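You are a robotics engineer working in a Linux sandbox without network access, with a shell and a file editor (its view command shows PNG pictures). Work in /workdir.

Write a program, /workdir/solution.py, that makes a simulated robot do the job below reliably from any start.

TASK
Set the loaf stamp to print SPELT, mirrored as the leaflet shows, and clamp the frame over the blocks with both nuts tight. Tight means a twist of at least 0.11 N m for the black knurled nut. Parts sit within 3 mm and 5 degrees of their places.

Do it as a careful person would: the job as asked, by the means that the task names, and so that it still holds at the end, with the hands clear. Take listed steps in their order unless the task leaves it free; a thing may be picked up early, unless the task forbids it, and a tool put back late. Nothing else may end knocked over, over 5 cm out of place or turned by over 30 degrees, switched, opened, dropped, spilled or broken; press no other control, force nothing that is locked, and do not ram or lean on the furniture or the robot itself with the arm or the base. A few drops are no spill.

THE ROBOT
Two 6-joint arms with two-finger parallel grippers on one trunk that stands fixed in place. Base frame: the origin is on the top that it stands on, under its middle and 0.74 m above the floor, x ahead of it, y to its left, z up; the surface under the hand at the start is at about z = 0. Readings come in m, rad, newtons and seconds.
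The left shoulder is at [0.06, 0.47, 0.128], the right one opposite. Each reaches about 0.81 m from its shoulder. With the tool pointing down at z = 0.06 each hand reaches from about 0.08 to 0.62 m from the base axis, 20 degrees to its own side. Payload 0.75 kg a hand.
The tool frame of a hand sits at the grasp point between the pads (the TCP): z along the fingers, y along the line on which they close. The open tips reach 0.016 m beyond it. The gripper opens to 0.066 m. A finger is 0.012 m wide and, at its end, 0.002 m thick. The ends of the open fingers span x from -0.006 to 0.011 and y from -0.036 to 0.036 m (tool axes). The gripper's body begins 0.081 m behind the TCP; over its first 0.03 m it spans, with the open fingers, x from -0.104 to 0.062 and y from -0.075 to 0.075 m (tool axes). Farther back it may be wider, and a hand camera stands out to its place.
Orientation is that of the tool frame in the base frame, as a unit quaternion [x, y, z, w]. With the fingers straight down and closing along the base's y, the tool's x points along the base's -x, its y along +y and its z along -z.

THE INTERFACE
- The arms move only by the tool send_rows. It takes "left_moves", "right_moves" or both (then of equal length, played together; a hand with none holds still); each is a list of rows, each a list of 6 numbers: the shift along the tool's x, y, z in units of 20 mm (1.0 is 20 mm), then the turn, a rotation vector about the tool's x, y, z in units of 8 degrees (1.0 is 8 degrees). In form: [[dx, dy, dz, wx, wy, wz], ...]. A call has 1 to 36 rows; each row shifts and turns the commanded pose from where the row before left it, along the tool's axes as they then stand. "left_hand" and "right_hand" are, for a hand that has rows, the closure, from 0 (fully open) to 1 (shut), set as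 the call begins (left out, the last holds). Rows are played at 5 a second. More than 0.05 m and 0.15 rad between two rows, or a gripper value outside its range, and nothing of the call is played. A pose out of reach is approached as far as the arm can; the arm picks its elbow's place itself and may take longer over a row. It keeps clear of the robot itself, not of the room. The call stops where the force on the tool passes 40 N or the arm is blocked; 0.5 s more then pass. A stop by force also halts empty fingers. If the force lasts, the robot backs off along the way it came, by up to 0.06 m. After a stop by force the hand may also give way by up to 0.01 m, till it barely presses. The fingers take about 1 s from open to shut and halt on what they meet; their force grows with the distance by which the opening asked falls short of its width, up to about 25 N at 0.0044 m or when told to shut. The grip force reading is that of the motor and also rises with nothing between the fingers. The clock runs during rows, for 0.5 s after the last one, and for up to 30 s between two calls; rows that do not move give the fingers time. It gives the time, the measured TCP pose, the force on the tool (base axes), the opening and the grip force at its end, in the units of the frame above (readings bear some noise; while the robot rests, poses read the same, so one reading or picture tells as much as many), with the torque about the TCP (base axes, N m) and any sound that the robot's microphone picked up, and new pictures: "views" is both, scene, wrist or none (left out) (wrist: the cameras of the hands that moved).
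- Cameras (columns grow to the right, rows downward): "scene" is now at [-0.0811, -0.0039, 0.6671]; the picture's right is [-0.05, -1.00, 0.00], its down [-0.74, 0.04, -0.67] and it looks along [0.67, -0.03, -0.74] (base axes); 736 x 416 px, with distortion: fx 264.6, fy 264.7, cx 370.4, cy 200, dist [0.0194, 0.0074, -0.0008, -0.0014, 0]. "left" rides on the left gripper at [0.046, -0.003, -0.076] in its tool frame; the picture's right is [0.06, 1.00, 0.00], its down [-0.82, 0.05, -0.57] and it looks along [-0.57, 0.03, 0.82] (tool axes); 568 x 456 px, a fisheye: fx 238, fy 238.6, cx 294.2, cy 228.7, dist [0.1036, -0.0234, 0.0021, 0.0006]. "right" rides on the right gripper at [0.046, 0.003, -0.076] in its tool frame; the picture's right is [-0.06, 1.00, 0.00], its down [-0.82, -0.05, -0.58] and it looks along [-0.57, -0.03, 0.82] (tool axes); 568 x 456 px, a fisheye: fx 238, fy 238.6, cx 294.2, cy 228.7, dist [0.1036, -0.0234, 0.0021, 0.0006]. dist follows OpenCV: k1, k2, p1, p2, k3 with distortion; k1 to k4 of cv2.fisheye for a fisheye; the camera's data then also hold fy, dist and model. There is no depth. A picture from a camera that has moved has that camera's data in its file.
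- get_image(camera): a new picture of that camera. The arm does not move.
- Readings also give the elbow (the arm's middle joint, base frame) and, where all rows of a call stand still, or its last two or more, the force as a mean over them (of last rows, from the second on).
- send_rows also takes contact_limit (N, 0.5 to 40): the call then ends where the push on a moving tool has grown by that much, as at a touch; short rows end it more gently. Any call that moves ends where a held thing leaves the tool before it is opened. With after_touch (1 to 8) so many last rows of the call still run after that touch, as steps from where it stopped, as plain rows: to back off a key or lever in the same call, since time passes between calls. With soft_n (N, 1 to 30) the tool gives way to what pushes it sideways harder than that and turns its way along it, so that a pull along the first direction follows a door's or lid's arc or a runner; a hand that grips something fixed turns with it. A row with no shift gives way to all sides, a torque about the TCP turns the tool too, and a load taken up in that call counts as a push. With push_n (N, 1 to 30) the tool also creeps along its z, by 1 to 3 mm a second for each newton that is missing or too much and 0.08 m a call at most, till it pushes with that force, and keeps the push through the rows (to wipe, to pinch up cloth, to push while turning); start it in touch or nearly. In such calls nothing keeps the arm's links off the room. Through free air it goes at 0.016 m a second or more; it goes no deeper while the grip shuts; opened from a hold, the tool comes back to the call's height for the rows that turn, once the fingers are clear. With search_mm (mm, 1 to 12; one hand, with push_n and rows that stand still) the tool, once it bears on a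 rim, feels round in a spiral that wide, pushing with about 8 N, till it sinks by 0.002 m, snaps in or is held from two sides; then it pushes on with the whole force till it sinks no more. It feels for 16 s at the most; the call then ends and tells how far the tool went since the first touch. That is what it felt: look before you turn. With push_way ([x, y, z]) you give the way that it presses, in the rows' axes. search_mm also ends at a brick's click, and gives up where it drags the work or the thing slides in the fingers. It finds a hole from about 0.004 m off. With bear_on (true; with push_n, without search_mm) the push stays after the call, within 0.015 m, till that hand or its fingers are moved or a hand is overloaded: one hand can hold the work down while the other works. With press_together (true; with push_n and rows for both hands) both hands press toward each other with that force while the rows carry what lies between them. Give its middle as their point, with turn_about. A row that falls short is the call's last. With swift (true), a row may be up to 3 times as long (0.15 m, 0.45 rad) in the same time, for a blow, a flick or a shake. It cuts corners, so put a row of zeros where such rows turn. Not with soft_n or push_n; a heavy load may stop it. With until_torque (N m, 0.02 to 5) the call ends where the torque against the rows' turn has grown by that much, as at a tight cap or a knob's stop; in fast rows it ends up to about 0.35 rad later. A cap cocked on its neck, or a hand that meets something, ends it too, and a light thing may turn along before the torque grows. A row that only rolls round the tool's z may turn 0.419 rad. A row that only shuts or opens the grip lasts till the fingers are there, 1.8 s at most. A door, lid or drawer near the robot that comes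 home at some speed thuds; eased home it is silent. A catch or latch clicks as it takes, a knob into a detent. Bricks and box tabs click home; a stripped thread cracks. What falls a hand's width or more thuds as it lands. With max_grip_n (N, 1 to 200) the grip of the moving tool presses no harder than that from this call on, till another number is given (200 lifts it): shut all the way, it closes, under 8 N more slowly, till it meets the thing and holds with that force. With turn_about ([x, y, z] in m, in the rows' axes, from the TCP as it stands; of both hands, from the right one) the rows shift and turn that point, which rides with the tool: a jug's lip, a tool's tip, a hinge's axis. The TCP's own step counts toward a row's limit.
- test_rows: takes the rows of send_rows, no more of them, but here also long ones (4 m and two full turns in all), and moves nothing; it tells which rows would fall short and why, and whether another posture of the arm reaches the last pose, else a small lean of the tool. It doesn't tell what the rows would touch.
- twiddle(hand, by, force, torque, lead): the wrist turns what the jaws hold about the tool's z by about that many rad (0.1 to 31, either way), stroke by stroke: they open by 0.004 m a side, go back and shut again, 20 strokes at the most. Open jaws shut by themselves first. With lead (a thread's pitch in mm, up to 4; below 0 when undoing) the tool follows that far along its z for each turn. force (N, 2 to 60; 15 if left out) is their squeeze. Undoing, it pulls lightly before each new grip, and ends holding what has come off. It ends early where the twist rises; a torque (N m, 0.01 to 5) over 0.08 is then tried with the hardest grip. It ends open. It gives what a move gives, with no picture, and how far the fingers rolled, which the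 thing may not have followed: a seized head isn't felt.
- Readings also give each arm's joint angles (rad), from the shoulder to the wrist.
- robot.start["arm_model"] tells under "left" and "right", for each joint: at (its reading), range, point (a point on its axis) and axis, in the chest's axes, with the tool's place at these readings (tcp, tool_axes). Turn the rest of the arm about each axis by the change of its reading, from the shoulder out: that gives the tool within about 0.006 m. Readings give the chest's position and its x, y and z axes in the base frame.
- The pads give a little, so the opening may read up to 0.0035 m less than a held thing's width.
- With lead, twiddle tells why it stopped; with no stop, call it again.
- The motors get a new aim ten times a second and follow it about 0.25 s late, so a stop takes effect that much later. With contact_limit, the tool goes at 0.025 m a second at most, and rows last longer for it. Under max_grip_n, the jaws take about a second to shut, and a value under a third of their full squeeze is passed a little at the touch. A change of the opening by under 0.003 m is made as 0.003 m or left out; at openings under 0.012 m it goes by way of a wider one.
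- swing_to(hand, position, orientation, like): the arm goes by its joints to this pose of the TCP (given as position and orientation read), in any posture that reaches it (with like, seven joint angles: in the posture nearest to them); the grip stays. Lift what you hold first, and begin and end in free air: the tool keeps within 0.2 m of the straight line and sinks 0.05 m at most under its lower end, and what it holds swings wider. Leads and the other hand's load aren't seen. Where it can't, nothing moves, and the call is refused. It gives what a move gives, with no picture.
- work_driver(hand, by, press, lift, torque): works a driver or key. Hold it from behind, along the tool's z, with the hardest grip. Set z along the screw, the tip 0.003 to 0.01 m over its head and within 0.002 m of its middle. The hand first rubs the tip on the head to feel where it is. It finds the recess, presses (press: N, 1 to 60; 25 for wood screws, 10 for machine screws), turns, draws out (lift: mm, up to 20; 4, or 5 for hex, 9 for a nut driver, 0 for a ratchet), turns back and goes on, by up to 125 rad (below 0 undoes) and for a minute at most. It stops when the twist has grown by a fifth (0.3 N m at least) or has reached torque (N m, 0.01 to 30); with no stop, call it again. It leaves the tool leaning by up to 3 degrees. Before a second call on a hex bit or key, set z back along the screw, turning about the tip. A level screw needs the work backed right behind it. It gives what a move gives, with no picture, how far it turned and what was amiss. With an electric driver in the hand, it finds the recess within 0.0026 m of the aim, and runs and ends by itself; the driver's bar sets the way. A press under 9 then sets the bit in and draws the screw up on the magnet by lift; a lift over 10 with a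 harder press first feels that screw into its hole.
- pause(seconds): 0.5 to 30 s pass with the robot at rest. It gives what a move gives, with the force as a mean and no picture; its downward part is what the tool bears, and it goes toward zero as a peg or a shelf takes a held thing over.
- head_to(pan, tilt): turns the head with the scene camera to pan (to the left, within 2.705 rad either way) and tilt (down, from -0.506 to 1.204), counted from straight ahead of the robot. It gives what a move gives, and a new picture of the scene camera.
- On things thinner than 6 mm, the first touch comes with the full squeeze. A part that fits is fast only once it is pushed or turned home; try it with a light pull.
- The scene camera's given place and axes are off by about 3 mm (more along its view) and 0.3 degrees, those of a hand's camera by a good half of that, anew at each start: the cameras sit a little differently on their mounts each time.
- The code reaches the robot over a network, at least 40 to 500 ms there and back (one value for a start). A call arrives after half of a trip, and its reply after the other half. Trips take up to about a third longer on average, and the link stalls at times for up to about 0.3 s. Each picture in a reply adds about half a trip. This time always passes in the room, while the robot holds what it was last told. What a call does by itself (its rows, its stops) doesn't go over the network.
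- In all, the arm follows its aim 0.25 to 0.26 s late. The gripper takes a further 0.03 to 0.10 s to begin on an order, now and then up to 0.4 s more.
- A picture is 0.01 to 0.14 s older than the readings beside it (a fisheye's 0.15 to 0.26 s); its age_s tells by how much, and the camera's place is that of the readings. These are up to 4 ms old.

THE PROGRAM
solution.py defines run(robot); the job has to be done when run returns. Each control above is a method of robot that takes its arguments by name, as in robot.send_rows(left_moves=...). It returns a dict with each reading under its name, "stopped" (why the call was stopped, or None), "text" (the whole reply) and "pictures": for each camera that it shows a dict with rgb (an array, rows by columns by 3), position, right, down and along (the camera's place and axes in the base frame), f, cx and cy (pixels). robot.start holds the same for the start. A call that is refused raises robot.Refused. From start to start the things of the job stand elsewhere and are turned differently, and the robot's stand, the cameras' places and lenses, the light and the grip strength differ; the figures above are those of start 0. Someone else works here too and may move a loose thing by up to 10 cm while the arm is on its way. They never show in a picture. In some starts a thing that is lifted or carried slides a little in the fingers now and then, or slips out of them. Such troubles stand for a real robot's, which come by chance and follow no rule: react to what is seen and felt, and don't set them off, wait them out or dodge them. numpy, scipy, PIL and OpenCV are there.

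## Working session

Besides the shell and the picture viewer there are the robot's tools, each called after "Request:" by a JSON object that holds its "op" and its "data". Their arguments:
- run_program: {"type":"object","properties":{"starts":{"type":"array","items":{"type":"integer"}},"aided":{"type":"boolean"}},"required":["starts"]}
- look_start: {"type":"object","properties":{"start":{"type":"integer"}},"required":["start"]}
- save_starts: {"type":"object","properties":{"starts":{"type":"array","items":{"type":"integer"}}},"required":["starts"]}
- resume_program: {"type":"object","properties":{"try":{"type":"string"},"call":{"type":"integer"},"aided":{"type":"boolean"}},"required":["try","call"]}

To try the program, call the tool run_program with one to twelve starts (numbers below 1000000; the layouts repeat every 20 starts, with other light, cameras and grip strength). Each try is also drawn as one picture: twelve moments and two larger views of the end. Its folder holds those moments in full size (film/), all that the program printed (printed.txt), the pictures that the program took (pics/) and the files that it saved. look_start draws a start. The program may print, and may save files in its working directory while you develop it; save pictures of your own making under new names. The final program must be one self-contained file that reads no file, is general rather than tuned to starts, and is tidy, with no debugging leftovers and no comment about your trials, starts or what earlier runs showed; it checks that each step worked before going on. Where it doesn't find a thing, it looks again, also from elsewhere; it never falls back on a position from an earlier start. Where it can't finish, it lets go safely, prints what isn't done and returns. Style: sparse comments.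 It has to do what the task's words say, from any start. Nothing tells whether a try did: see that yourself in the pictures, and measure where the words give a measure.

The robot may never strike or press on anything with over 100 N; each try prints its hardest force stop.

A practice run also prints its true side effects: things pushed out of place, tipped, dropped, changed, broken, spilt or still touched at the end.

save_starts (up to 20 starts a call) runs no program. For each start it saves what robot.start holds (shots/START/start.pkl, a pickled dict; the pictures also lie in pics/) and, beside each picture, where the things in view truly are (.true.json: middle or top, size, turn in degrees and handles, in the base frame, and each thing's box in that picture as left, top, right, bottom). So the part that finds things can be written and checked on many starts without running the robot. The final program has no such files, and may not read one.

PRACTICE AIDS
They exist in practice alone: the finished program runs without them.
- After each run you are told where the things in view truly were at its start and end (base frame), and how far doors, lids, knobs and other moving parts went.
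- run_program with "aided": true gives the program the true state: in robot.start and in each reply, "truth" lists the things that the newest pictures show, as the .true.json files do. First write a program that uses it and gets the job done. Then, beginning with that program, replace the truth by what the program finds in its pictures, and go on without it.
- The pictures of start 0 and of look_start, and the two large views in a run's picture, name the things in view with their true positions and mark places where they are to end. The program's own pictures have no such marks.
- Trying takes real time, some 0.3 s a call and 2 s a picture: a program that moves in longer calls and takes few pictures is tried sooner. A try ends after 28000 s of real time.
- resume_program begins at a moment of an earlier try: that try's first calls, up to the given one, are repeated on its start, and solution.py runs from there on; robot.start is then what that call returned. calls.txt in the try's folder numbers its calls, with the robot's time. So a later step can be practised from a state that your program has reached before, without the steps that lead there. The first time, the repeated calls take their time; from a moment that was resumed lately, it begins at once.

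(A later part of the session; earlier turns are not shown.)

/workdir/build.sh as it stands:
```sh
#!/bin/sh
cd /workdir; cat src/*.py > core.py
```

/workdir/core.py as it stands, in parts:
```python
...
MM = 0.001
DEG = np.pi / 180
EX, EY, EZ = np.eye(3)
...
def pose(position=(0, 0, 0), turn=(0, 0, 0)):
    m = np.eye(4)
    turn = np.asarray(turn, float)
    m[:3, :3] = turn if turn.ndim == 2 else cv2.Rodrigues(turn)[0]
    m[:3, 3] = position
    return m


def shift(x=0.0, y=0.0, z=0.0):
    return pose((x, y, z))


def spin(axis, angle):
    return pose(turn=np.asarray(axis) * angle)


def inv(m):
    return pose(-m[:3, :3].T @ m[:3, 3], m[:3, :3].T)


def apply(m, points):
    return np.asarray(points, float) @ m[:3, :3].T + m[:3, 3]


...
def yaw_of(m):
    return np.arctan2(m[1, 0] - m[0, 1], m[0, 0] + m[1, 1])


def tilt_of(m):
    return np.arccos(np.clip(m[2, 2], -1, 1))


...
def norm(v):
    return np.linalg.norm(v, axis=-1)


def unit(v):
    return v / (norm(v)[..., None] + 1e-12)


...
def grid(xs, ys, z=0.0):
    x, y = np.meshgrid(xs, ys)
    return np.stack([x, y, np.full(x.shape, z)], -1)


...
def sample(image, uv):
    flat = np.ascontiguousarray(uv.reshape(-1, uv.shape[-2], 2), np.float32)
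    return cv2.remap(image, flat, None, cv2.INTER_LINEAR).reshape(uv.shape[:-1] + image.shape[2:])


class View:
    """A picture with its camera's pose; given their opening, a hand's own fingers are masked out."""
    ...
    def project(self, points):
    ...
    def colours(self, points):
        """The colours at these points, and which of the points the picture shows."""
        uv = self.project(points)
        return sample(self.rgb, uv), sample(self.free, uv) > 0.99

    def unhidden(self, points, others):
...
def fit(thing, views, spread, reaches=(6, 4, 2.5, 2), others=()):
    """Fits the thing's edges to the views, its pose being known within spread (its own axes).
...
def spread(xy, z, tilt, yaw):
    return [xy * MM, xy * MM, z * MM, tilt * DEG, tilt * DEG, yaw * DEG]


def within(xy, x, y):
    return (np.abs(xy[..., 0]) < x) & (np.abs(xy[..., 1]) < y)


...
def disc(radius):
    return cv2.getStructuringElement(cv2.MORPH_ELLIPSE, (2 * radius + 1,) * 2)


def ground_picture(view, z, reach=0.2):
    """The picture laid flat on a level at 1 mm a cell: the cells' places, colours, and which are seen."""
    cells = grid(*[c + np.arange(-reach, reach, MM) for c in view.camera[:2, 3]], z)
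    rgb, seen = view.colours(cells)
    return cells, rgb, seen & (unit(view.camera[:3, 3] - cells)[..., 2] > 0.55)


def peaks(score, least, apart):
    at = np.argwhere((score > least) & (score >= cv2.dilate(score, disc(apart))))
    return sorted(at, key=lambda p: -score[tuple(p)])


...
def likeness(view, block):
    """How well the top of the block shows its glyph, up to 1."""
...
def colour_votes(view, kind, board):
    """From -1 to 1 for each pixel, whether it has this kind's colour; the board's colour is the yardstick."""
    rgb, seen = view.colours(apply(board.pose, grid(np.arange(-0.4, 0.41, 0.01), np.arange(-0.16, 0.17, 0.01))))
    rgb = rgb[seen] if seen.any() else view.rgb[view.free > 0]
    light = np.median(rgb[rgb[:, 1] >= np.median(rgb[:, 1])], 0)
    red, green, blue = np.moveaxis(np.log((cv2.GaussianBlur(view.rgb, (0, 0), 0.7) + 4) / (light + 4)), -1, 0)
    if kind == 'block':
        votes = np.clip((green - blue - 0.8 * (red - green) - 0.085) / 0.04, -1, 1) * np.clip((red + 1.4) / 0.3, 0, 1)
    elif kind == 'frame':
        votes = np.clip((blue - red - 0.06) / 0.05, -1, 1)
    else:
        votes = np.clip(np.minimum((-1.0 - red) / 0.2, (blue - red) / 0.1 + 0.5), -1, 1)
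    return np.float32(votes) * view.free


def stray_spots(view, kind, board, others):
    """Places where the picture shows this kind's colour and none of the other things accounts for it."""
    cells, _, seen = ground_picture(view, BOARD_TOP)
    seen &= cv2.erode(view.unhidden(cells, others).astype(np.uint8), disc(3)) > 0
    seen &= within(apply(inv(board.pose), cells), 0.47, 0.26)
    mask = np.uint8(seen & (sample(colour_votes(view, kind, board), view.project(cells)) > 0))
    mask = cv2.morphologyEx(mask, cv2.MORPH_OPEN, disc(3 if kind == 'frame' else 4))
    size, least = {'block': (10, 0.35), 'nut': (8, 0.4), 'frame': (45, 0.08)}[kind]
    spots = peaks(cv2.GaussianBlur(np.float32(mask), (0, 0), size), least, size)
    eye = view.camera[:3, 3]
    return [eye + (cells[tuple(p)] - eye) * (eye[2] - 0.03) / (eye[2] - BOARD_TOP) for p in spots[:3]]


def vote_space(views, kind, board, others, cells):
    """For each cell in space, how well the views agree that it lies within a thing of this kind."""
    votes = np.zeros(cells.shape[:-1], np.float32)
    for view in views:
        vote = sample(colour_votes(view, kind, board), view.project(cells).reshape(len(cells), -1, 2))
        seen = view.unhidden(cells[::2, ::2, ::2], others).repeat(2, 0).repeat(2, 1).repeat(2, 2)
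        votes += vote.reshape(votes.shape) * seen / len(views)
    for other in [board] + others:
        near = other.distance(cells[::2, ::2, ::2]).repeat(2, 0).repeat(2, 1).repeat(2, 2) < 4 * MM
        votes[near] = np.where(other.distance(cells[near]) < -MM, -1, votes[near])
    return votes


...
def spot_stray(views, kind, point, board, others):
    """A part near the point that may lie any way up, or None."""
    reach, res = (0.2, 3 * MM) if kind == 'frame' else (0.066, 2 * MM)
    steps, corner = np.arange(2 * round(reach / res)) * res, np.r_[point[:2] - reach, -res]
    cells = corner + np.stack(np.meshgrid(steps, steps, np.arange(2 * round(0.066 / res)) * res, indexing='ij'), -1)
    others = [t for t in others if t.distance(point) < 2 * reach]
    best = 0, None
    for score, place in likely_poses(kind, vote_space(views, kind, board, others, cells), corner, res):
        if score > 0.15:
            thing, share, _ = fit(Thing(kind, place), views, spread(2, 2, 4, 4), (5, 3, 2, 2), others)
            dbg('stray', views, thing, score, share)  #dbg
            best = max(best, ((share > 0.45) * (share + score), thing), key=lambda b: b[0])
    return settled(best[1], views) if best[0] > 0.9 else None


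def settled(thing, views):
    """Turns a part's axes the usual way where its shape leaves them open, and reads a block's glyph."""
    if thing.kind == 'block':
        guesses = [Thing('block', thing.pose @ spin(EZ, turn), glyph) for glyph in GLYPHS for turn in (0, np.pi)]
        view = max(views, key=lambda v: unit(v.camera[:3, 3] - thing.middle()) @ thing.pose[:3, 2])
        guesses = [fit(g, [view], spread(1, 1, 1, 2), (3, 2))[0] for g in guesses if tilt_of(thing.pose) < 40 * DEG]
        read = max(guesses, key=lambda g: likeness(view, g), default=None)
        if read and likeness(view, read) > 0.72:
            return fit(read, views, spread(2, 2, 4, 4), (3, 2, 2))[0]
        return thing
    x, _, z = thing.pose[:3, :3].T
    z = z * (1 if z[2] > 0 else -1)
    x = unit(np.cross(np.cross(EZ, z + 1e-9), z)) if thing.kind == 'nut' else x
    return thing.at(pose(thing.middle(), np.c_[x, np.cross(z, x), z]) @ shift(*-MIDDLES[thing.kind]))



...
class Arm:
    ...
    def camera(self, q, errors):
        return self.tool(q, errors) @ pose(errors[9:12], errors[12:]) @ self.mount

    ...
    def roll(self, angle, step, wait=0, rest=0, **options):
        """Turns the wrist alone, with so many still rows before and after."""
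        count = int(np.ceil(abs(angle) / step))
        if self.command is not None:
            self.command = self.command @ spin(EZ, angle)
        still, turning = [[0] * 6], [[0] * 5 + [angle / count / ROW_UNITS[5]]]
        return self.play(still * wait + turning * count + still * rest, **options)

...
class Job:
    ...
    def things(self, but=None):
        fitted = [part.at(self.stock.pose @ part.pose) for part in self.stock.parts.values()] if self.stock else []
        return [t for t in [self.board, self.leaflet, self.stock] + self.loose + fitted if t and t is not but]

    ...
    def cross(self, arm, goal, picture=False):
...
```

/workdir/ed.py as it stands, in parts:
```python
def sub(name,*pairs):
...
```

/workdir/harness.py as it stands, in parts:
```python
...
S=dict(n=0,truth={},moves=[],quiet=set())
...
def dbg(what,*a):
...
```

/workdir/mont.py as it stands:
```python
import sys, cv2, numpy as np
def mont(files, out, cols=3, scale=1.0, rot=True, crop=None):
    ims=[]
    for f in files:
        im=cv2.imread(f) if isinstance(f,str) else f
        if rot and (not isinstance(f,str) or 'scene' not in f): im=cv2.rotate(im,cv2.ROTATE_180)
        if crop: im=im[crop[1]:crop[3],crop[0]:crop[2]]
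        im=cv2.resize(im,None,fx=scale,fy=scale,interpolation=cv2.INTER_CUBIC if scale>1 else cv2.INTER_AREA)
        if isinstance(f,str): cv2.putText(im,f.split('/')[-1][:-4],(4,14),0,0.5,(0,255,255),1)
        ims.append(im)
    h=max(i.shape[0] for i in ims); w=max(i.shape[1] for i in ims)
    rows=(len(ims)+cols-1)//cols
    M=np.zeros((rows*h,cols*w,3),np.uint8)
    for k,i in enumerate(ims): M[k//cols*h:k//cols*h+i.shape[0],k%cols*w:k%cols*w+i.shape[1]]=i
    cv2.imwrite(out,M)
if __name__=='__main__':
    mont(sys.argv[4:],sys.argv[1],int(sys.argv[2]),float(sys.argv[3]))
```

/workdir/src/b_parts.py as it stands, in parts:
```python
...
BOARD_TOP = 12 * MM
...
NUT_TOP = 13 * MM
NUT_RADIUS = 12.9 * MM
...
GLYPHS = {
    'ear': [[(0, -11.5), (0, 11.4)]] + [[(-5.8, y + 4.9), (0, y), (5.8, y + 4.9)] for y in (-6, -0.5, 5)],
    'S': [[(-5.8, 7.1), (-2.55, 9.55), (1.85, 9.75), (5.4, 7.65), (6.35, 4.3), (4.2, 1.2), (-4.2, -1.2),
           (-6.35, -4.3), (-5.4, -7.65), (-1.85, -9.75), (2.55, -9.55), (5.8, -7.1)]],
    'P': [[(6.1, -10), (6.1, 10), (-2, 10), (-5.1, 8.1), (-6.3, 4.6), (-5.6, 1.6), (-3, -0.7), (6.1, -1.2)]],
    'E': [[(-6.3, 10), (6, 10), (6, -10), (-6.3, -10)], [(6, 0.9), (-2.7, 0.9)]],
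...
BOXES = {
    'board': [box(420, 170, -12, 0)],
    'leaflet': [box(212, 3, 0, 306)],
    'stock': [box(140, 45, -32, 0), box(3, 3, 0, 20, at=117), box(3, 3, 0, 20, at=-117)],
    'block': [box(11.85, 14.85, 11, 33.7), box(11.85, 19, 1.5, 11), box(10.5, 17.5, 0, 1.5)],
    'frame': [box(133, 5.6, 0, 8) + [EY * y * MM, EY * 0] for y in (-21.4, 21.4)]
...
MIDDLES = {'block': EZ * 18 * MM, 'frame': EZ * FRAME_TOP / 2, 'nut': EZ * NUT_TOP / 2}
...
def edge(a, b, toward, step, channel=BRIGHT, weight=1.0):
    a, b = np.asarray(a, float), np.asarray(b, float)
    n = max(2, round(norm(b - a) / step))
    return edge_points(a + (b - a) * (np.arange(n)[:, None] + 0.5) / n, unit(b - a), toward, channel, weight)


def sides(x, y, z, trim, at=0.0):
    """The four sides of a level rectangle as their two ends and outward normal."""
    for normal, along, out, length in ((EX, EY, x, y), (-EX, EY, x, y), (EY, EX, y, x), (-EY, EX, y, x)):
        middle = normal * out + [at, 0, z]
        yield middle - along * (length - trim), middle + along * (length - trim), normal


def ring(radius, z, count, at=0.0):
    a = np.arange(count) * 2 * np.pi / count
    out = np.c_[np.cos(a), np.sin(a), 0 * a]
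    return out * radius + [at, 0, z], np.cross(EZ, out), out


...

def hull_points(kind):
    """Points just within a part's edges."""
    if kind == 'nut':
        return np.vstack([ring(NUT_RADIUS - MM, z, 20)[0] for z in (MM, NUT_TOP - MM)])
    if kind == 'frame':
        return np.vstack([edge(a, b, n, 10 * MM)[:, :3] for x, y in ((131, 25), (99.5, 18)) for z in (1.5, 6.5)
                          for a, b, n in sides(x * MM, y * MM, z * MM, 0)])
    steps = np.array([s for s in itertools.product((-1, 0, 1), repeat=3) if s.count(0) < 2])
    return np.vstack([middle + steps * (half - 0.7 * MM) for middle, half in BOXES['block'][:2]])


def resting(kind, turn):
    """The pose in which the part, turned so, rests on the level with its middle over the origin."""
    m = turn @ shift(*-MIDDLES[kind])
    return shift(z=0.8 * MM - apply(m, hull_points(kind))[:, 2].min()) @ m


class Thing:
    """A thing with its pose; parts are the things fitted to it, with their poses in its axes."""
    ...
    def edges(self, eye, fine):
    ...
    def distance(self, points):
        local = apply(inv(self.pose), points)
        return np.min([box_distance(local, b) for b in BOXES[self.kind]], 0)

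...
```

View /tmp/m.png

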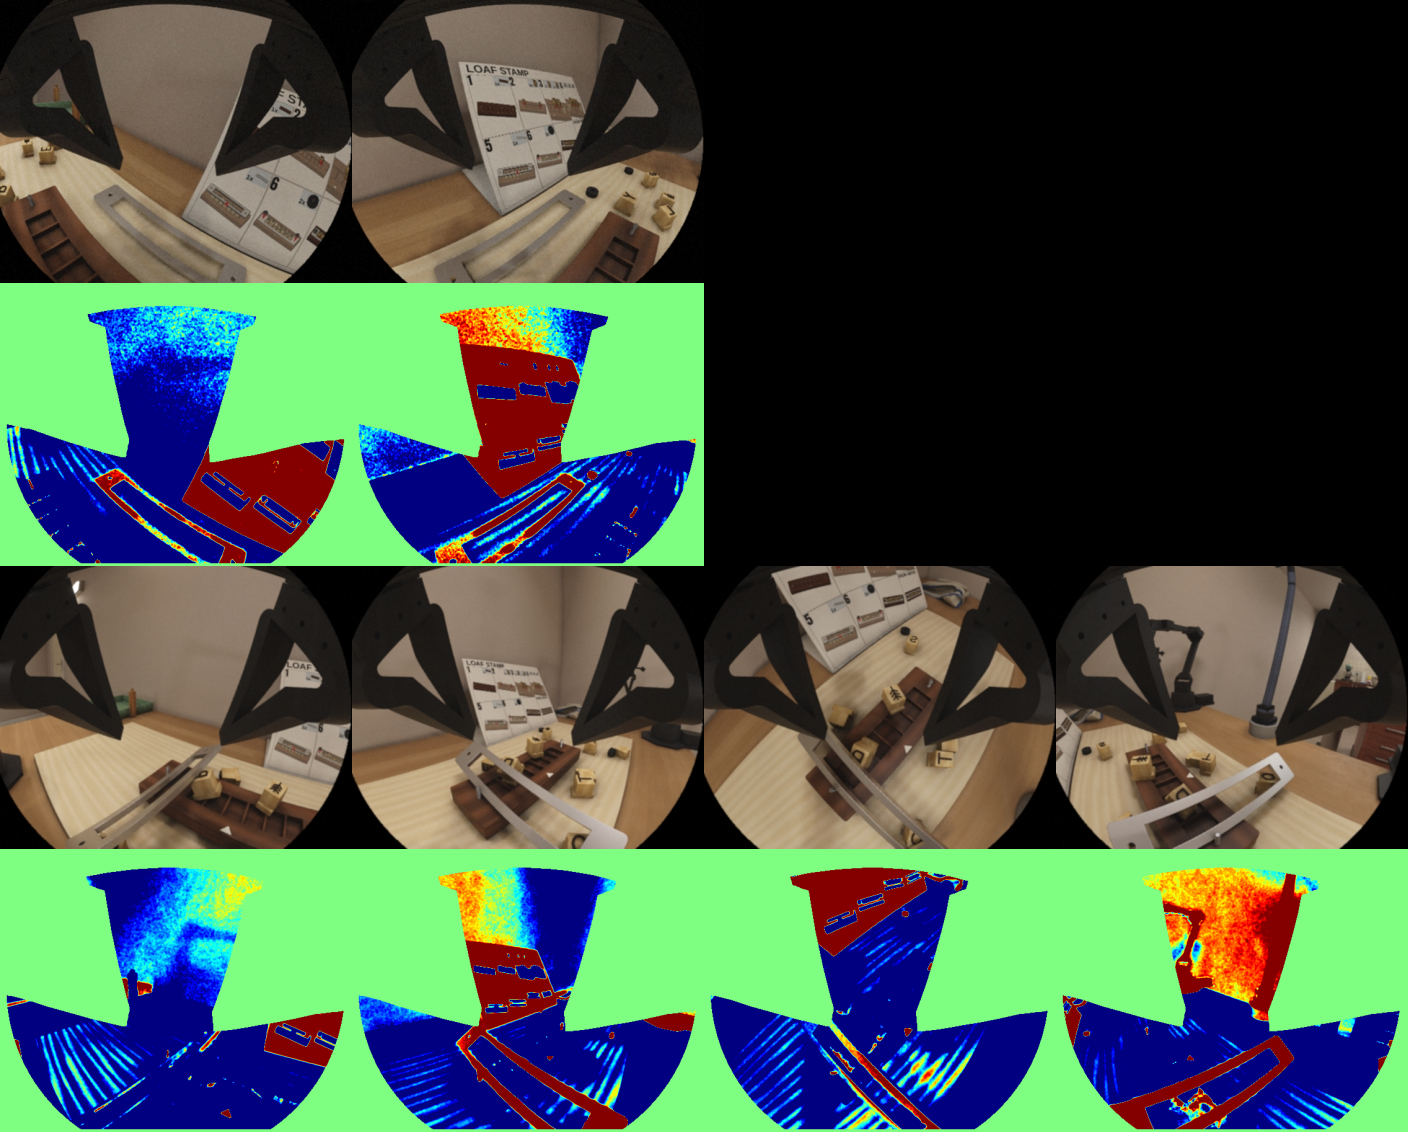

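```bash
cd /workdir && cat ed.py && cp -r src src_v2a && cat > src/d_stray.py <<'EOF'

def colour_votes(view, kind, board):
    """From -1 to 1 for each pixel, whether it has this kind's colour; the board's colour is the yardstick."""
    rgb, seen = view.colours(apply(board.pose, grid(np.arange(-0.4, 0.41, 0.01), np.arange(-0.16, 0.17, 0.01))))
    rgb = rgb[seen] if seen.any() else view.rgb[view.free > 0]
    light = np.median(rgb[rgb[:, 1] >= np.median(rgb[:, 1])], 0)
    red, green, blue = np.moveaxis(np.log((cv2.GaussianBlur(view.rgb, (0, 0), 0.7) + 4) / (light + 4)), -1, 0)
    if kind == 'block':
        votes = np.clip((green - blue - 1.06 * (red - green) - 0.042) / 0.025, -1, 1) * np.clip((red + 1.4) / 0.3, 0, 1)
        votes = cv2.morphologyEx(cv2.medianBlur(np.float32(votes), 5), cv2.MORPH_CLOSE, disc(3))
    elif kind == 'frame':
        votes = np.clip((blue - red - 0.2 * np.maximum(red, -0.4) - 0.07) / 0.08, -1, 1)
    else:
        votes = np.clip(np.minimum((-1.0 - red) / 0.2, (blue - red) / 0.1 + 0.5), -1, 1)
    return np.float32(votes) * view.free


def stray_spots(view, kind, board, others):
    """Places where the picture shows this kind's colour and none of the other things accounts for it."""
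    cells, _, seen = ground_picture(view, BOARD_TOP)
    seen &= cv2.erode(view.unhidden(cells, others).astype(np.uint8), disc(3)) > 0
    seen &= within(apply(inv(board.pose), cells), 0.47, 0.26)
    mask = np.uint8(seen & (sample(colour_votes(view, kind, board), view.project(cells)) > 0))
    mask = cv2.morphologyEx(mask, cv2.MORPH_OPEN, disc(3 if kind == 'frame' else 4))
    size, least = {'block': (10, 0.35), 'nut': (8, 0.4), 'frame': (45, 0.08)}[kind]
    spots = peaks(cv2.GaussianBlur(np.float32(mask), (0, 0), size), least, size)
    eye = view.camera[:3, 3]
    return [eye + (cells[tuple(p)] - eye) * (eye[2] - 0.03) / (eye[2] - BOARD_TOP) for p in spots[:3]]


def vote_space(views, kind, board, others, cells):
    """For each cell in space, how well the views agree that it lies within a thing of this kind."""
    def spread_out(coarse):
        return coarse.repeat(2, 0).repeat(2, 1).repeat(2, 2)

    votes, coarse = np.zeros(cells.shape[:-1], np.float32), cells[::2, ::2, ::2]
    for view in views:
        vote = sample(colour_votes(view, kind, board), view.project(cells).reshape(len(cells), -1, 2))
        votes += np.minimum(vote.reshape(votes.shape), spread_out(view.unhidden(coarse, others)) * 1.0) / len(views)
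    for other in [board] + others:
        near = spread_out(other.distance(coarse)) < 4 * MM
        votes[near] = np.where(other.distance(cells[near]) < -MM, -1, votes[near])
    return votes


def likely_poses(kind, votes, corner, res):
    """Poses at which the part fills the voted space, found by climbing from many, the best first."""
    rng, inner, outer = np.random.default_rng(0), hull_points(kind), hull_points(kind, 5 * MM)
    points = np.vstack([inner, outer]) - MIDDLES[kind]
    weights = np.r_[np.full(len(inner), 1 / len(inner)), np.full(len(outer), -OUTER[kind] / len(outer))]
    radius, count = norm(points).mean(), 3200
    chance = gaussian_filter(np.maximum(votes, 0) ** 3, 0.3 * radius / res).ravel().astype(float) ** 2 + 1e-30
    at = np.c_[np.unravel_index(rng.choice(chance.size, count, p=chance / chance.sum()), votes.shape)] * res
    turns = Rotation.from_quat(rng.normal(size=(count, 4)) * ([0.1, 0.1, 1, 1] if kind == 'frame' else 1))
    for blur, step in ((1.8, 0.2 * radius), (1.0, 0.08 * radius), (0.6, 1.5 * MM), (0.5, 0.7 * MM)):
        field, best = gaussian_filter(votes, blur), np.full(len(at), -np.inf)
        for size in np.r_[0, np.linspace(1, 0.3, 24)] * step:
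            moves = rng.normal(size=(2, len(at), 3)) * size * (rng.random((2, len(at), 3)) < 0.5)
            new_at, new_turns = at + moves[0], Rotation.from_rotvec(moves[1] / radius) * turns
            cells = (new_turns.as_matrix() @ points.T + new_at[..., None]) / res
            score = map_coordinates(field, cells.transpose(1, 0, 2), order=1, cval=-1) @ weights
            better = (score > best)[:, None]
            at, best = np.where(better, new_at, at), np.maximum(score, best)
            turns = Rotation.from_quat(np.where(better, new_turns.as_quat(), turns.as_quat()))
        keep = np.argsort(-best)[:len(at) // 2]
        at, turns, best = at[keep], turns[keep], best[keep]
    shapes = []
    for score, middle, turn in zip(best, at + corner, turns.as_matrix()):
        place = pose(middle, turn) @ shift(*-MIDDLES[kind])
        shape = apply(place, inner)
        if len(shapes) < 24 and all(norm(shape[:, None] - other).min(1).max() > 5 * MM for other in shapes):
            shapes.append(shape)
            yield score, place


OUTER = {'block': 0.5, 'nut': 0.5, 'frame': 1.0}


def spot_stray(views, kind, point, board, others):
    """A part near the point that may lie any way up, or None."""
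    reach, res = (0.2, 3 * MM) if kind == 'frame' else (0.066, 2 * MM)
    steps, corner = np.arange(2 * round(reach / res)) * res, np.r_[point[:2] - reach, -res]
    cells = corner + np.stack(np.meshgrid(steps, steps, np.arange(2 * round(0.066 / res)) * res, indexing='ij'), -1)
    others = [t for t in others if t.distance(point) < 2 * reach]
    best = 0, None
    for score, place in likely_poses(kind, vote_space(views, kind, board, others, cells), corner, res):
        thing = Thing(kind, place)
        thing = thing if kind == 'block' else settled(thing, views)
        thing = fit(thing, views, spread(2, 2, 6, 6), (6, 4, 3), others)[0]
        _, shares, counts = zip(*(fit(thing, [view], spread(0.7, 0.7, 1, 1), (3, 2), others) for view in views))
        share = np.dot(shares, counts) / (sum(counts) + 1)
        dbg('stray', views, thing, score, share)  #dbg
        best = max(best, (share + 0.5 * score, thing), key=lambda b: b[0])
    return best[1]


def settled(thing, views):
    """Turns a part's axes the usual way where its shape leaves them open, and reads a block's glyph."""
    if thing.kind == 'block':
        guesses = [Thing('block', thing.pose @ spin(EZ, turn), glyph) for glyph in GLYPHS for turn in (0, np.pi)]
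        view = max(views, key=lambda v: unit(v.camera[:3, 3] - thing.middle()) @ thing.pose[:3, 2])
        guesses = [fit(g, [view], spread(1, 1, 1, 2), (3, 2))[0] for g in guesses if tilt_of(thing.pose) < 40 * DEG]
        read = max(guesses, key=lambda g: likeness(view, g), default=None)
        if read and likeness(view, read) > 0.72:
            return fit(read, views, spread(2, 2, 4, 4), (3, 2, 2))[0]
        return thing
    x, _, z = thing.pose[:3, :3].T
    z = z * (1 if z[2] > 0 else -1)
    x = unit(np.cross(np.cross(EZ, z + 1e-9), z)) if thing.kind == 'nut' else x
    return thing.at(pose(thing.middle(), np.c_[x, np.cross(z, x), z]) @ shift(*-MIDDLES[thing.kind]))

EOF
python3 - <<'EOF'
from ed import sub
sub('b_parts.py',("def hull_points(kind):","def resting("),'''def hull_points(kind, out=-0.8 * MM):
    """Points along a part's edges, so far outside them."""
    if kind == 'nut':
        return np.vstack([ring(NUT_RADIUS + out, z, 20)[0] for z in (-out, NUT_TOP + out)])
    if kind == 'frame':
        return np.vstack([edge(a, b, n, 10 * MM)[:, :3] for z in (1.5 * MM, 6.5 * MM)
                          for x, y in ((0.132 + out, 0.026 + out), (0.0986 - out, 0.0168 - out))
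                          for a, b, n in sides(x, y, z, 0)])
    steps = np.array([s for s in itertools.product((-1, 0, 1), repeat=3) if s.count(0) < 2])
    points = np.vstack([middle + steps * (half + out) for middle, half in BOXES['block'][:2]])
    return points[Thing('block', shift()).distance(points) > out - MM]


''')
EOF
cat > ex.py <<'EOF'
import sys,pickle,glob,cv2,numpy as np,time,re
import harness as H, core as c
from mont import mont
def load(f):
    kind,point,vs,board,others,truth=pickle.load(open(f,'rb'))
    H.S['truth']=truth
    return kind,point,[c.View(*v) for v in vs],board,others
def show(fs,out='/tmp/m.png',scale=.62,things=None):
    ims=[]
    for k,f in enumerate(fs):
        kind,point,views,board,others=load(f)
        row=[v.picture['rgb'][...,::-1].copy() for v in views]; blank=[row[0]*0]*(4-len(row))
        for im,v in zip(row,views):
            if things and things[k]:
                t=things[k]; e=t.edges(c.apply(c.inv(t.pose),v.camera[:3,3]),False)
                for p in v.project(c.apply(t.pose,e[:,:3])): cv2.circle(im,(int(p[0]),int(p[1])),1,(0,255,0),-1)
        ims+=row+blank+[cv2.applyColorMap(np.uint8((c.colour_votes(v,kind,board)+1)*127),cv2.COLORMAP_JET) for v in views]+blank
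    mont(ims,out,4,scale)
def judge(t,stock):
    T=[x for nm,l in H.S['truth'].items() if t.kind in nm for x in l]
    off=stock.pose[:3,3]-H.S['truth']['walnut stamp stock'][0]['centre']; off[2]=0
    m=c.apply(t.pose,c.EZ*{'block':.0187,'nut':.0065,'frame':.004}[t.kind])-off
    x=min(T,key=lambda x:np.linalg.norm(x['centre']-m)); tl=c.tilt_of(t.pose)/c.DEG; xt=x['tilt'] if t.kind=='block' else min(x['tilt'],180-x['tilt'])
    d=(m-x['centre'])*1e3; yw=(c.yaw_of(t.pose)/c.DEG-x['yaw']+90)%180-90
    y2=(np.degrees(np.arctan2(t.pose[1,0],t.pose[0,0]))-x['yaw']+90)%180-90
    ok=c.norm(d)<6 and abs(tl-xt)<7 and (t.kind=='nut' or xt>60 and abs(t.pose[2,0])>.7 or abs(y2)<7)
    return ok,'%s d%s yaw %.0f tilt %.0f/%s'%(x['name'][:9],d.round(),y2,tl,xt)
def test(f,n=4):
    kind,point,views,board,others=load(f); t0=time.time(); hyp=[]
    stock=[o for o in others if o.kind=='stock'][0]
    c.dbg=lambda w,views,t,*a:hyp.append((t,a))
    t=c.spot_stray(views,kind,point,board,others)
    J=[judge(h[0],stock) for h in hyp]; good=[i for i,j in enumerate(J) if j[0]]
    r=judge(t,stock) if t else (False,'None')
    a=[h[1] for h in hyp if t and c.norm(h[0].middle()-t.middle())<1e-9]
    out=['%s %s %d %.0fs %s %s %s %s | true at %s %s'%(re.sub(r'runs/0|start|/ex|\.pkl','',f),kind,len(views),time.time()-t0,'OK ' if r[0] else 'BAD',t and t.glyph,r[1],' '.join('%.2f'%x for x in a[0]) if a else '',good[:3],' '.join('%.2f'%x for x in hyp[good[0]][1]) if good and not r[0] else '')]
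    for h,j in list(zip(hyp,J))[:n]: out.append('    '+' '.join('%.2f'%x for x in h[1])+' '+str(j))
    return '\n'.join(out),t
def _t(a): return test(*a)
if __name__=='__main__':
    if sys.argv[1]=='show': show(sys.argv[2:])
    else:
        from multiprocessing import Pool
        cv2.setNumThreads(0)
        with Pool(2) as p: R=p.map(_t,[(f,int(sys.argv[1])) for f in sys.argv[2:]],1)
        print('\n'.join(r[0] for r in R))
        if len(R)<=2: show(sys.argv[2:],things=[r[1] for r in R])
EOF
./build.sh; export OMP_NUM_THREADS=1 OPENBLAS_NUM_THREADS=1; time python3 ex.py 0 runs/025_*/ex/*.pkl runs/024_start0/ex/164.pkl runs/024_start11/ex/{127,154,275,288}.pkl runs/024_start15/ex/224.pkl runs/024_start13/ex/026.pkl
```

```text
def sub(name,*pairs):
    p='/workdir/src/'+name if not name.startswith('/') else name; s=open(p).read()
    for a,b in zip(pairs[::2],pairs[1::2]):
        if isinstance(a,tuple):
            i=s.index(a[0]); j=s.index(a[1],i) if a[1] else len(s); s=s[:i]+b+s[j:]
        else:
            assert s.count(a)==1,(s.count(a),a); s=s.replace(a,b)
    open(p,'w').write(s)
25_14/027 frame 4 9s OK  None keeper fr d[-0.  1. -0.] yaw 0 tilt 0/0 0.78 0.94 | true at [0, 1] 
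25_14/039 block 3 2s OK  None letter-p  d[-0. -1.  1.] yaw 47 tilt 90/90 0.69 0.74 | true at [3, 8] 
25_14/054 block 4 2s BAD None letter-o  d[-3.  1. -5.] yaw 88 tilt 99/38 0.76 0.34 | true at [] 
25_14/069 block 4 2s OK  None wheat-ear d[-1. -0.  0.] yaw 10 tilt 93/90 0.98 0.70 | true at [0, 1, 6] 
25_14/083 block 4 3s OK  None letter-t  d[-0. -0.  1.] yaw 0 tilt 0/0 0.77 0.77 | true at [0, 1, 13] 
25_14/097 block 4 3s BAD None letter-e  d[-1.  3.  2.] yaw -5 tilt 96/122 0.73 0.43 | true at [] 
25_14/111 block 4 2s OK  None wheat-ear d[ 1. -0.  0.] yaw 0 tilt 1/0 0.65 0.73 | true at [16] 
25_14/127 block 4 3s BAD None letter-l  d[ 4. -1.  8.] yaw -80 tilt 88/90 0.73 0.32 | true at [] 
25_14/141 block 4 2s OK  None letter-y  d[1. 1. 2.] yaw -70 tilt 90/90 0.83 0.75 | true at [7, 8, 14] 
25_14/157 frame 4 7s BAD None keeper fr d[-74. -21.   2.] yaw 0 tilt 2/2 0.51 0.70 | true at [] 
25_16/027 frame 4 10s OK  None keeper fr d[ 0. -0. -1.] yaw 0 tilt 1/0 0.80 0.90 | true at [1] 
25_16/040 block 4 3s BAD None letter-p  d[ 1.  0. -1.] yaw 1 tilt 94/0 0.44 0.58 | true at [] 
25_16/054 block 4 2s OK  None letter-o  d[ 1. -0. -2.] yaw 77 tilt 92/90 0.80 0.64 | true at [0, 2, 3] 
25_16/068 block 4 3s BAD None letter-p  d[-2. -4. -6.] yaw -39 tilt 84/0 0.59 0.38 | true at [] 
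25_16/083 block 4 3s OK  None letter-o  d[ 0. -0. -1.] yaw 36 tilt 90/90 0.74 0.65 | true at [5, 7, 8] 
25_16/099 block 4 3s OK  None wheat-ear d[ 4. -1. -0.] yaw -67 tilt 86/90 0.60 0.43 | true at [16, 18, 21] 
25_16/113 block 4 2s OK  None wheat-ear d[-1. -0. -1.] yaw 52 tilt 91/90 0.91 0.54 | true at [0, 3, 8] 
25_16/131 block 4 3s BAD None letter-l  d[-1.  2.  2.] yaw -7 tilt 87/111 0.74 0.34 | true at [] 
25_16/145 block 4 3s OK  None letter-y  d[-1.  1. -3.] yaw -0 tilt 1/0 0.58 0.74 | true at [8] 
25_16/159 nut 4 1s BAD None black knu d[-1.  0. -2.] yaw -24 tilt 88/0 0.70 0.50 | true at [] 
25_17/027 frame 4 10s OK  None keeper fr d[1. 1. 0.] yaw 0 tilt 0/0 0.98 0.86 | true at [0] 
25_17/040 block 4 3s OK  None letter-p  d[ 0.  1. -0.] yaw 1 tilt 1/0 0.42 0.85 | true at [1, 8, 23] 
25_17/053 block 4 3s OK  None letter-o  d[-2. -2. -2.] yaw 0 tilt 5/0 0.77 0.62 | true at [0, 3, 9] 
25_17/070 block 4 3s OK  None letter-e  d[1. 1. 0.] yaw -0 tilt 98/98 0.79 0.74 | true at [0, 17] 
25_17/083 block 4 3s OK  None letter-t  d[-1. -2.  0.] yaw -0 tilt 2/0 0.66 0.61 | true at [3] 
25_17/097 block 4 3s OK  None wheat-ear d[2. 0. 1.] yaw -1 tilt 2/0 0.59 0.83 | true at [6, 19] 
25_17/111 block 4 2s OK  None wheat-ear d[ 1.  1. -1.] yaw -31 tilt 91/90 0.90 0.61 | true at [2, 7, 14] 
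25_17/129 block 4 2s OK  None letter-y  d[ 1. -2.  2.] yaw 38 tilt 89/90 0.77 0.58 | true at [1, 2, 8] 
25_17/144 nut 4 2s BAD None walnut st d[ -6. -52.  18.] yaw -3 tilt 98/0 0.08 0.60 | true at [] 
25_17/158 frame 4 8s BAD None keeper fr d[-24.   5.   5.] yaw 1 tilt 15/33 0.49 0.51 | true at [] 
25_19/027 frame 4 10s BAD None keeper fr d[ 0. 61.  1.] yaw 0 tilt 1/0 0.65 0.62 | true at [] 
25_19/040 block 4 2s OK  None letter-p  d[ 1. -1.  0.] yaw -11 tilt 90/90 0.87 0.69 | true at [0] 
25_19/056 block 4 2s BAD None letter-p  d[-0.  0.  5.] yaw 31 tilt 97/90 0.75 0.26 | true at [] 
25_19/069 block 4 2s OK  None letter-t  d[ 0. -0. -0.] yaw 1 tilt 1/0 0.88 0.75 | true at [1, 9, 11] 
25_19/084 block 4 3s OK  None wheat-ear d[-0. -0. -0.] yaw 2 tilt 78/80 0.81 0.73 | true at [0, 1, 2] 
25_19/098 block 4 3s OK  None wheat-ear d[-2.  1. -3.] yaw -1 tilt 1/0 0.73 0.64 | true at [0, 10, 17] 
25_19/118 block 4 2s OK  None letter-l  d[ 0. -0.  0.] yaw 79 tilt 88/90 0.78 0.72 | true at [0, 6, 11] 
25_19/133 block 4 2s OK  None letter-y  d[-1. -0. -1.] yaw 10 tilt 89/90 0.90 0.64 | true at [1, 13] 
25_19/147 block 4 3s OK  None letter-s  d[ 0.  1. -0.] yaw 0 tilt 1/0 0.79 0.78 | true at [0, 5, 11] 
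25_19/161 nut 4 1s OK  None black knu d[ 1.  1. -1.] yaw -42 tilt 88/90 0.65 0.90 | true at [0] 
25_19/175 frame 4 8s BAD None keeper fr d[-51. -77.  -0.] yaw 0 tilt 0/0 0.63 0.56 | true at [] 
24_0/164 block 4 3s BAD None wheat-ear d[-1.  2. -2.] yaw 0 tilt 111/26 0.78 0.51 | true at [5] 0.81 0.40
24_11/127 block 4 2s OK  None letter-t  d[-0.  1.  1.] yaw -0 tilt 97/100 0.85 0.73 | true at [0, 5, 11] 
24_11/154 block 4 3s OK  None letter-t  d[-1.  2.  1.] yaw -2 tilt 98/100 0.80 0.75 | true at [1, 2, 8] 
24_11/275 block 4 3s OK  None letter-t  d[-1.  3.  2.] yaw 0 tilt 94/100 0.85 0.64 | true at [0, 3, 5] 
24_11/288 block 4 3s OK  None letter-t  d[ 0. -0.  2.] yaw 0 tilt 97/100 0.96 0.70 | true at [0, 1, 3] 
24_15/224 block 4 3s OK  None letter-e  d[ 2. -1.  2.] yaw -32 tilt 87/90 0.96 0.75 | true at [0, 6, 17] 
24_13/026 frame 2 8s BAD None keeper fr d[-7.  3. 17.] yaw -6 tilt 11/0 0.59 0.44 | true at [] 
real	1m27.790s
user	2m44.179s
sys	0m1.377s
```

```bash
cd /workdir && export OMP_NUM_THREADS=1 OPENBLAS_NUM_THREADS=1; python3 ex.py 0 runs/025_start14/ex/054.pkl runs/025_start16/ex/040.pkl
```

```text
25_14/054 block 4 3s BAD None letter-o  d[-3.  1. -5.] yaw 88 tilt 99/38 0.76 0.34 | true at [] 
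25_16/040 block 4 3s BAD None letter-p  d[ 1.  0. -1.] yaw 1 tilt 94/0 0.44 0.58 | true at [] 
```

View /tmp/m.png

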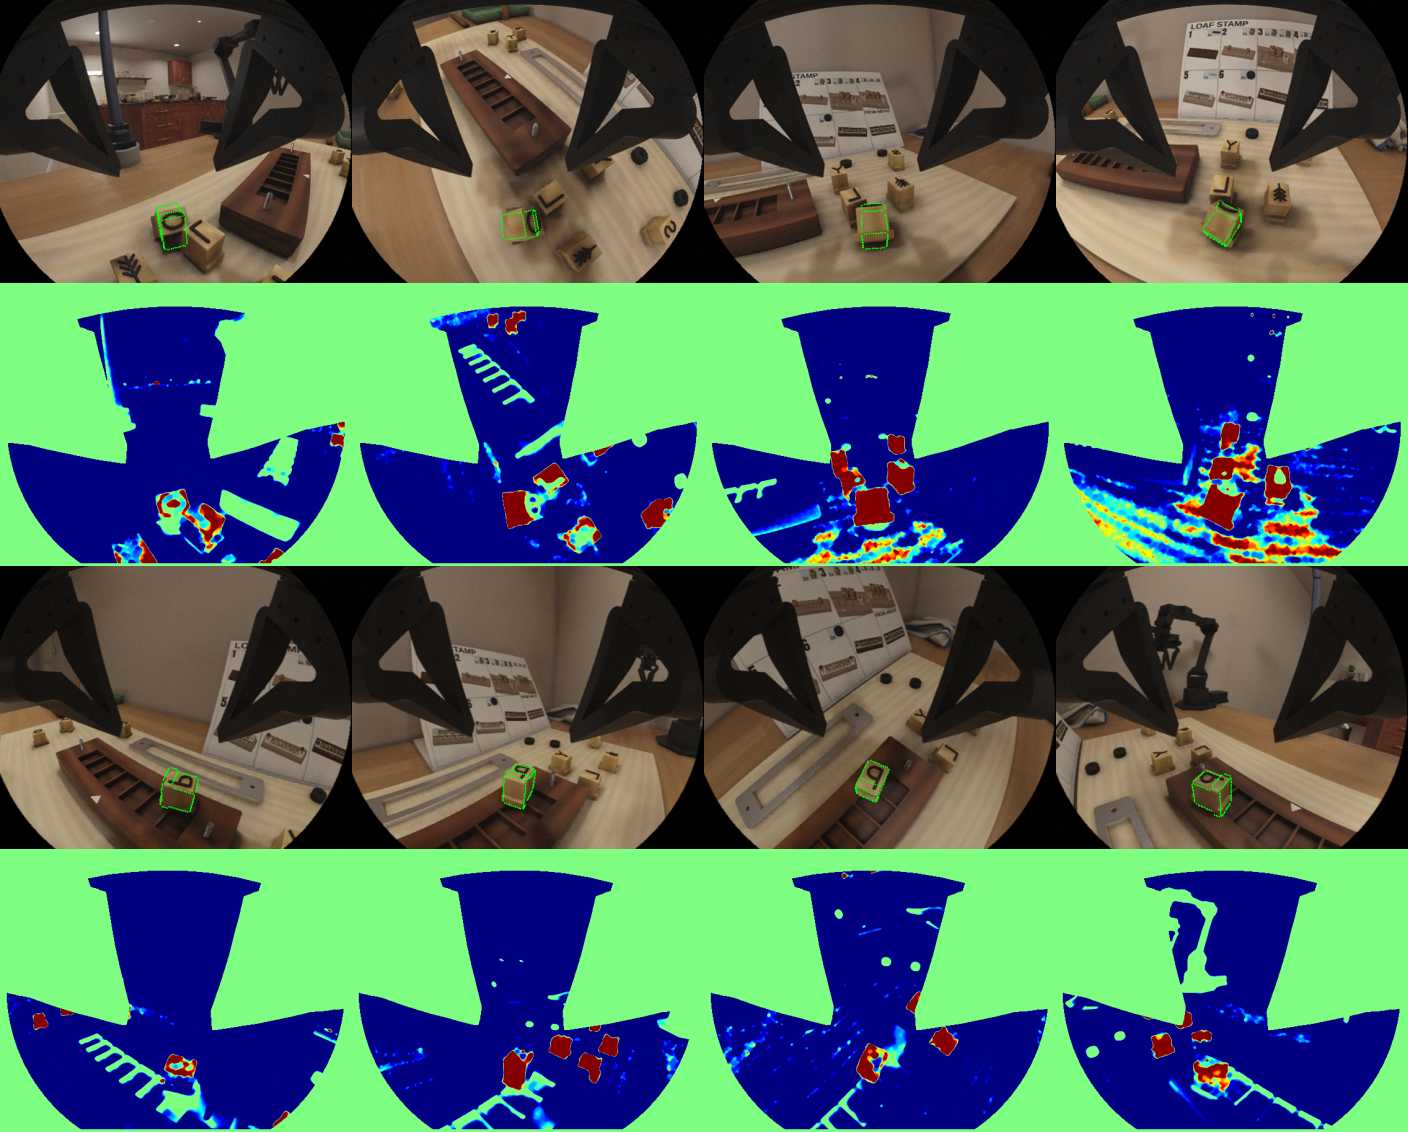

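```bash
cd /workdir && python3 - <<'EOF'
from ed import sub
sub('d_stray.py',("def likely_poses(","def settled("),'''def likely_poses(kind, votes, corner, res):
    """Poses at which the part fills the voted space, found by climbing from many, the best first."""
    rng, inner, outer = np.random.default_rng(0), hull_points(kind), hull_points(kind, 5 * MM)
    points = np.vstack([inner, outer]) - MIDDLES[kind]
    weights = np.r_[np.full(len(inner), 1 / len(inner)), np.full(len(outer), -OUTER[kind] / len(outer))]
    size, count = np.ptp(points, axis=0) / 2, 3200
    scale = np.r_[np.sqrt(size / size.min()), 1 / norm(size * (1 - np.eye(3)))]
    chance = gaussian_filter(np.maximum(votes, 0) ** 3, 0.25 * norm(size) / res).ravel().astype(float) ** 2 + 1e-30
    at = np.c_[np.unravel_index(rng.choice(chance.size, count, p=chance / chance.sum()), votes.shape)] * res
    turns = Rotation.from_quat(rng.normal(size=(count, 4)) * ([0.1, 0.1, 1, 1] if kind == 'frame' else 1))
    for stage, (blur, step) in enumerate(((1.8, 0.15 * norm(size)), (1.0, 0.06 * norm(size)), (0.6, 2 * MM), (0.5, MM))):
        field, best = gaussian_filter(votes, blur), np.full(len(at), -np.inf)
        if stage == 2 and kind != 'frame':
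            flips = Rotation.create_group('O')[np.arange(len(at)) % 24]
            at, turns = at[np.arange(len(at)) // 24], turns[np.arange(len(at)) // 24] * flips
        for length in np.r_[0, np.linspace(1, 0.3, 30)] * step:
            moves = rng.normal(size=(len(at), 6)) * length * scale * (rng.random((len(at), 6)) < 0.4)
            new_at, new_turns = at + turns.apply(moves[:, :3]), turns * Rotation.from_rotvec(moves[:, 3:])
            cells = (new_turns.as_matrix() @ points.T + new_at[..., None]) / res
            score = map_coordinates(field, cells.transpose(1, 0, 2), order=1, cval=-1) @ weights
            better = (score > best)[:, None]
            at, best = np.where(better, new_at, at), np.maximum(score, best)
            turns = Rotation.from_quat(np.where(better, new_turns.as_quat(), turns.as_quat()))
        keep = np.argsort(-best)[:max(len(at) // 2, 800)]
        at, turns, best = at[keep], turns[keep], best[keep]
    shapes = []
    for score, middle, turn in zip(best, at + corner, turns.as_matrix()):
        place = pose(middle, turn) @ shift(*-MIDDLES[kind])
        shape = apply(place, inner)
        if len(shapes) < 40 and all(norm(shape[:, None] - other).min(1).max() > 7 * MM for other in shapes):
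            shapes.append(shape)
            yield score, place


OUTER = {'block': 0.5, 'nut': 0.5, 'frame': 1.0}


def ink_on_top(views, block, others):
    """Near 1 where the ink that shows on the block lies on its top, near -1 where it lies on its sides."""
    (middle, half), top, total = BOXES['block'][0], 0, 0.2
    for view, normal in itertools.product(views, np.vstack([np.eye(3), -np.eye(3)])):
        face = np.roll(grid(*[np.linspace(-0.7, 0.7, 12)] * 2, normal.sum()), np.abs(normal).argmax() + 1, -1)
        face = apply(block.pose, middle + face * half + EZ * 2 * MM * normal[2] - EZ * 22 * MM * (normal[2] < 0))
        facing = unit(view.camera[:3, 3] - face[6, 6]) @ block.pose[:3, :3] @ normal
        if facing > 0.15:
            rgb, seen = view.colours(face)
            seen &= view.unhidden(face, others)
            ink = facing * np.mean(seen & (rgb[..., 0] < 0.5 * np.percentile(rgb[..., 0], 85)))
            top, total = top + ink * (1 if normal[2] > 0 else -1), total + ink
    return top / total


def spot_stray(views, kind, point, board, others):
    """A part near the point that may lie any way up, or None."""
    reach, res = (0.2, 3 * MM) if kind == 'frame' else (0.066, 2 * MM)
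    steps, corner = np.arange(2 * round(reach / res)) * res, np.r_[point[:2] - reach, -res]
    cells = corner + np.stack(np.meshgrid(steps, steps, np.arange(2 * round(0.066 / res)) * res, indexing='ij'), -1)
    others = [t for t in others if t.distance(point) < 2 * reach]
    best = 0, None
    for score, place in likely_poses(kind, vote_space(views, kind, board, others, cells), corner, res):
        thing = Thing(kind, place)
        thing = thing if kind == 'block' else settled(thing, views)
        thing = fit(thing, views, spread(2, 2, 6, 6), (7, 5, 4, 3), others)[0]
        _, shares, counts = zip(*(fit(thing, [view], spread(0.7, 0.7, 1, 1), (3, 2), others) for view in views))
        share = np.dot(shares, counts) / (sum(counts) + 1)
        ink = ink_on_top(views, thing, others) if kind == 'block' else 0
        dbg('stray', views, thing, score, share, ink)  #dbg
        best = max(best, (share + 0.5 * score + 0.4 * ink, thing), key=lambda b: b[0])
    return best[1]


''')
EOF
cat > exall.sh <<'EOF'
#!/bin/bash
cd /workdir; ./build.sh; export OMP_NUM_THREADS=1 OPENBLAS_NUM_THREADS=1
python3 ex.py 0 $(ls runs/025_*/ex/*.pkl | grep -v 17/ex/144) runs/024_start0/ex/164.pkl runs/024_start11/ex/{127,154,275,288}.pkl runs/024_start15/ex/224.pkl runs/024_start13/ex/026.pkl > /tmp/exall.txt; grep -c ' OK ' /tmp/exall.txt; grep BAD /tmp/exall.txt
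EOF
chmod +x exall.sh; time ./exall.sh
```

```text
42
25_16/068 block 4 5s BAD None letter-t  d[ 6. -4. -0.] yaw -2 tilt 2/0 0.49 0.44 0.71 | true at [] 
25_16/113 block 4 4s BAD None wheat-ear d[-1.  1. -0.] yaw -26 tilt 81/90 0.82 0.49 0.00 | true at [0, 3, 7] 0.92 0.54 -0.25
25_16/131 block 4 5s BAD None letter-l  d[-2.  2.  6.] yaw -40 tilt 68/111 0.70 0.30 0.52 | true at [] 
25_19/056 block 4 4s BAD None letter-p  d[-2.  2.  7.] yaw 37 tilt 86/90 0.70 0.21 0.03 | true at [] 
24_0/164 block 4 5s BAD None wheat-ear d[-1.  1. -0.] yaw -5 tilt 10/26 0.79 0.37 0.83 | true at [4, 14] 0.80 0.39 0.39
real	2m25.725s
user	4m36.087s
sys	0m1.272s
```

```bash
cd /workdir && export OMP_NUM_THREADS=1 OPENBLAS_NUM_THREADS=1; python3 ex.py 0 runs/024_start0/ex/164.pkl runs/025_start16/ex/131.pkl; grep -E "frame|nut" /tmp/exall.txt; grep block /tmp/exall.txt | awk '{print $(NF-0)}' >/dev/null; grep block /tmp/exall.txt | sed -e 's/ | true.*//' | awk '{printf "%s %s %s %s; ", $5,$(NF-2),$(NF-1),$NF}'
```

```text
24_0/164 block 4 5s BAD None wheat-ear d[-1.  1. -0.] yaw -5 tilt 10/26 0.79 0.37 0.83 | true at [4, 14] 0.80 0.39 0.39
25_16/131 block 4 5s BAD None letter-l  d[-2.  2.  6.] yaw -40 tilt 68/111 0.70 0.30 0.52 | true at [] 
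25_14/027 frame 4 15s OK  None keeper fr d[-0.  1. -0.] yaw 0 tilt 0/0 1.00 0.94 0.00 | true at [0, 1, 2] 
25_14/157 frame 4 11s OK  None keeper fr d[-1. -0. -1.] yaw 0 tilt 2/2 1.00 0.94 0.00 | true at [0, 1, 2] 
25_16/027 frame 4 15s OK  None keeper fr d[ 0. -0. -1.] yaw 0 tilt 1/0 0.98 0.90 0.00 | true at [0, 1] 
25_16/159 nut 4 2s OK  None black knu d[-1.  0. -2.] yaw -38 tilt 4/0 0.61 0.99 0.00 | true at [2, 4, 7] 
25_17/027 frame 4 14s OK  None keeper fr d[1. 1. 0.] yaw 0 tilt 0/0 0.98 0.86 0.00 | true at [0, 1, 2] 
25_17/158 frame 4 11s OK  None keeper fr d[-0. -1. -0.] yaw 1 tilt 33/33 0.60 0.84 0.00 | true at [0] 
25_19/027 frame 4 14s OK  None keeper fr d[0. 0. 1.] yaw 0 tilt 1/0 0.95 0.83 0.00 | true at [0, 1, 2] 
25_19/161 nut 4 3s OK  None black knu d[ 1.  0. -2.] yaw 79 tilt 86/90 0.65 0.92 0.00 | true at [0] 
25_19/175 frame 4 11s OK  None keeper fr d[ 1.  1. -0.] yaw 0 tilt 0/0 0.95 0.90 0.00 | true at [0] 
24_13/026 frame 2 11s OK  None keeper fr d[ 2.  1. -1.] yaw 0 tilt 1/0 0.85 0.80 0.00 | true at [0, 1, 5] 
OK 0.69 0.74 0.16; OK 0.62 0.66 0.82; OK 0.97 0.71 0.34; OK 0.77 0.76 0.82; OK 0.73 0.81 -0.56; OK 0.65 0.75 0.87; OK 0.63 0.70 0.44; OK 0.82 0.76 0.36; OK 0.40 0.86 0.85; OK 0.88 0.66 0.24; BAD 0.49 0.44 0.71; OK 0.74 0.65 -0.06; OK 0.54 0.70 0.37; BAD 0.82 0.49 0.00; BAD 0.70 0.30 0.52; OK 0.58 0.74 0.82; OK 0.42 0.85 0.83; OK 0.77 0.62 0.84; OK 0.79 0.73 0.30; OK 0.66 0.60 0.79; OK 0.59 0.83 0.85; OK 0.90 0.64 -0.02; OK 0.77 0.59 0.51; OK 0.87 0.68 0.61; BAD 0.70 0.21 0.03; OK 0.88 0.75 0.80; OK 0.81 0.73 0.58; OK 0.73 0.65 0.86; OK 0.78 0.73 -0.04; OK 0.90 0.64 0.00; OK 0.79 0.79 0.83; BAD 0.79 0.37 0.83; OK 0.85 0.71 0.00; OK 0.83 0.79 0.00; OK 0.86 0.64 0.00; OK 0.96 0.72 -0.12; OK 0.96 0.74 -0.23; 
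```

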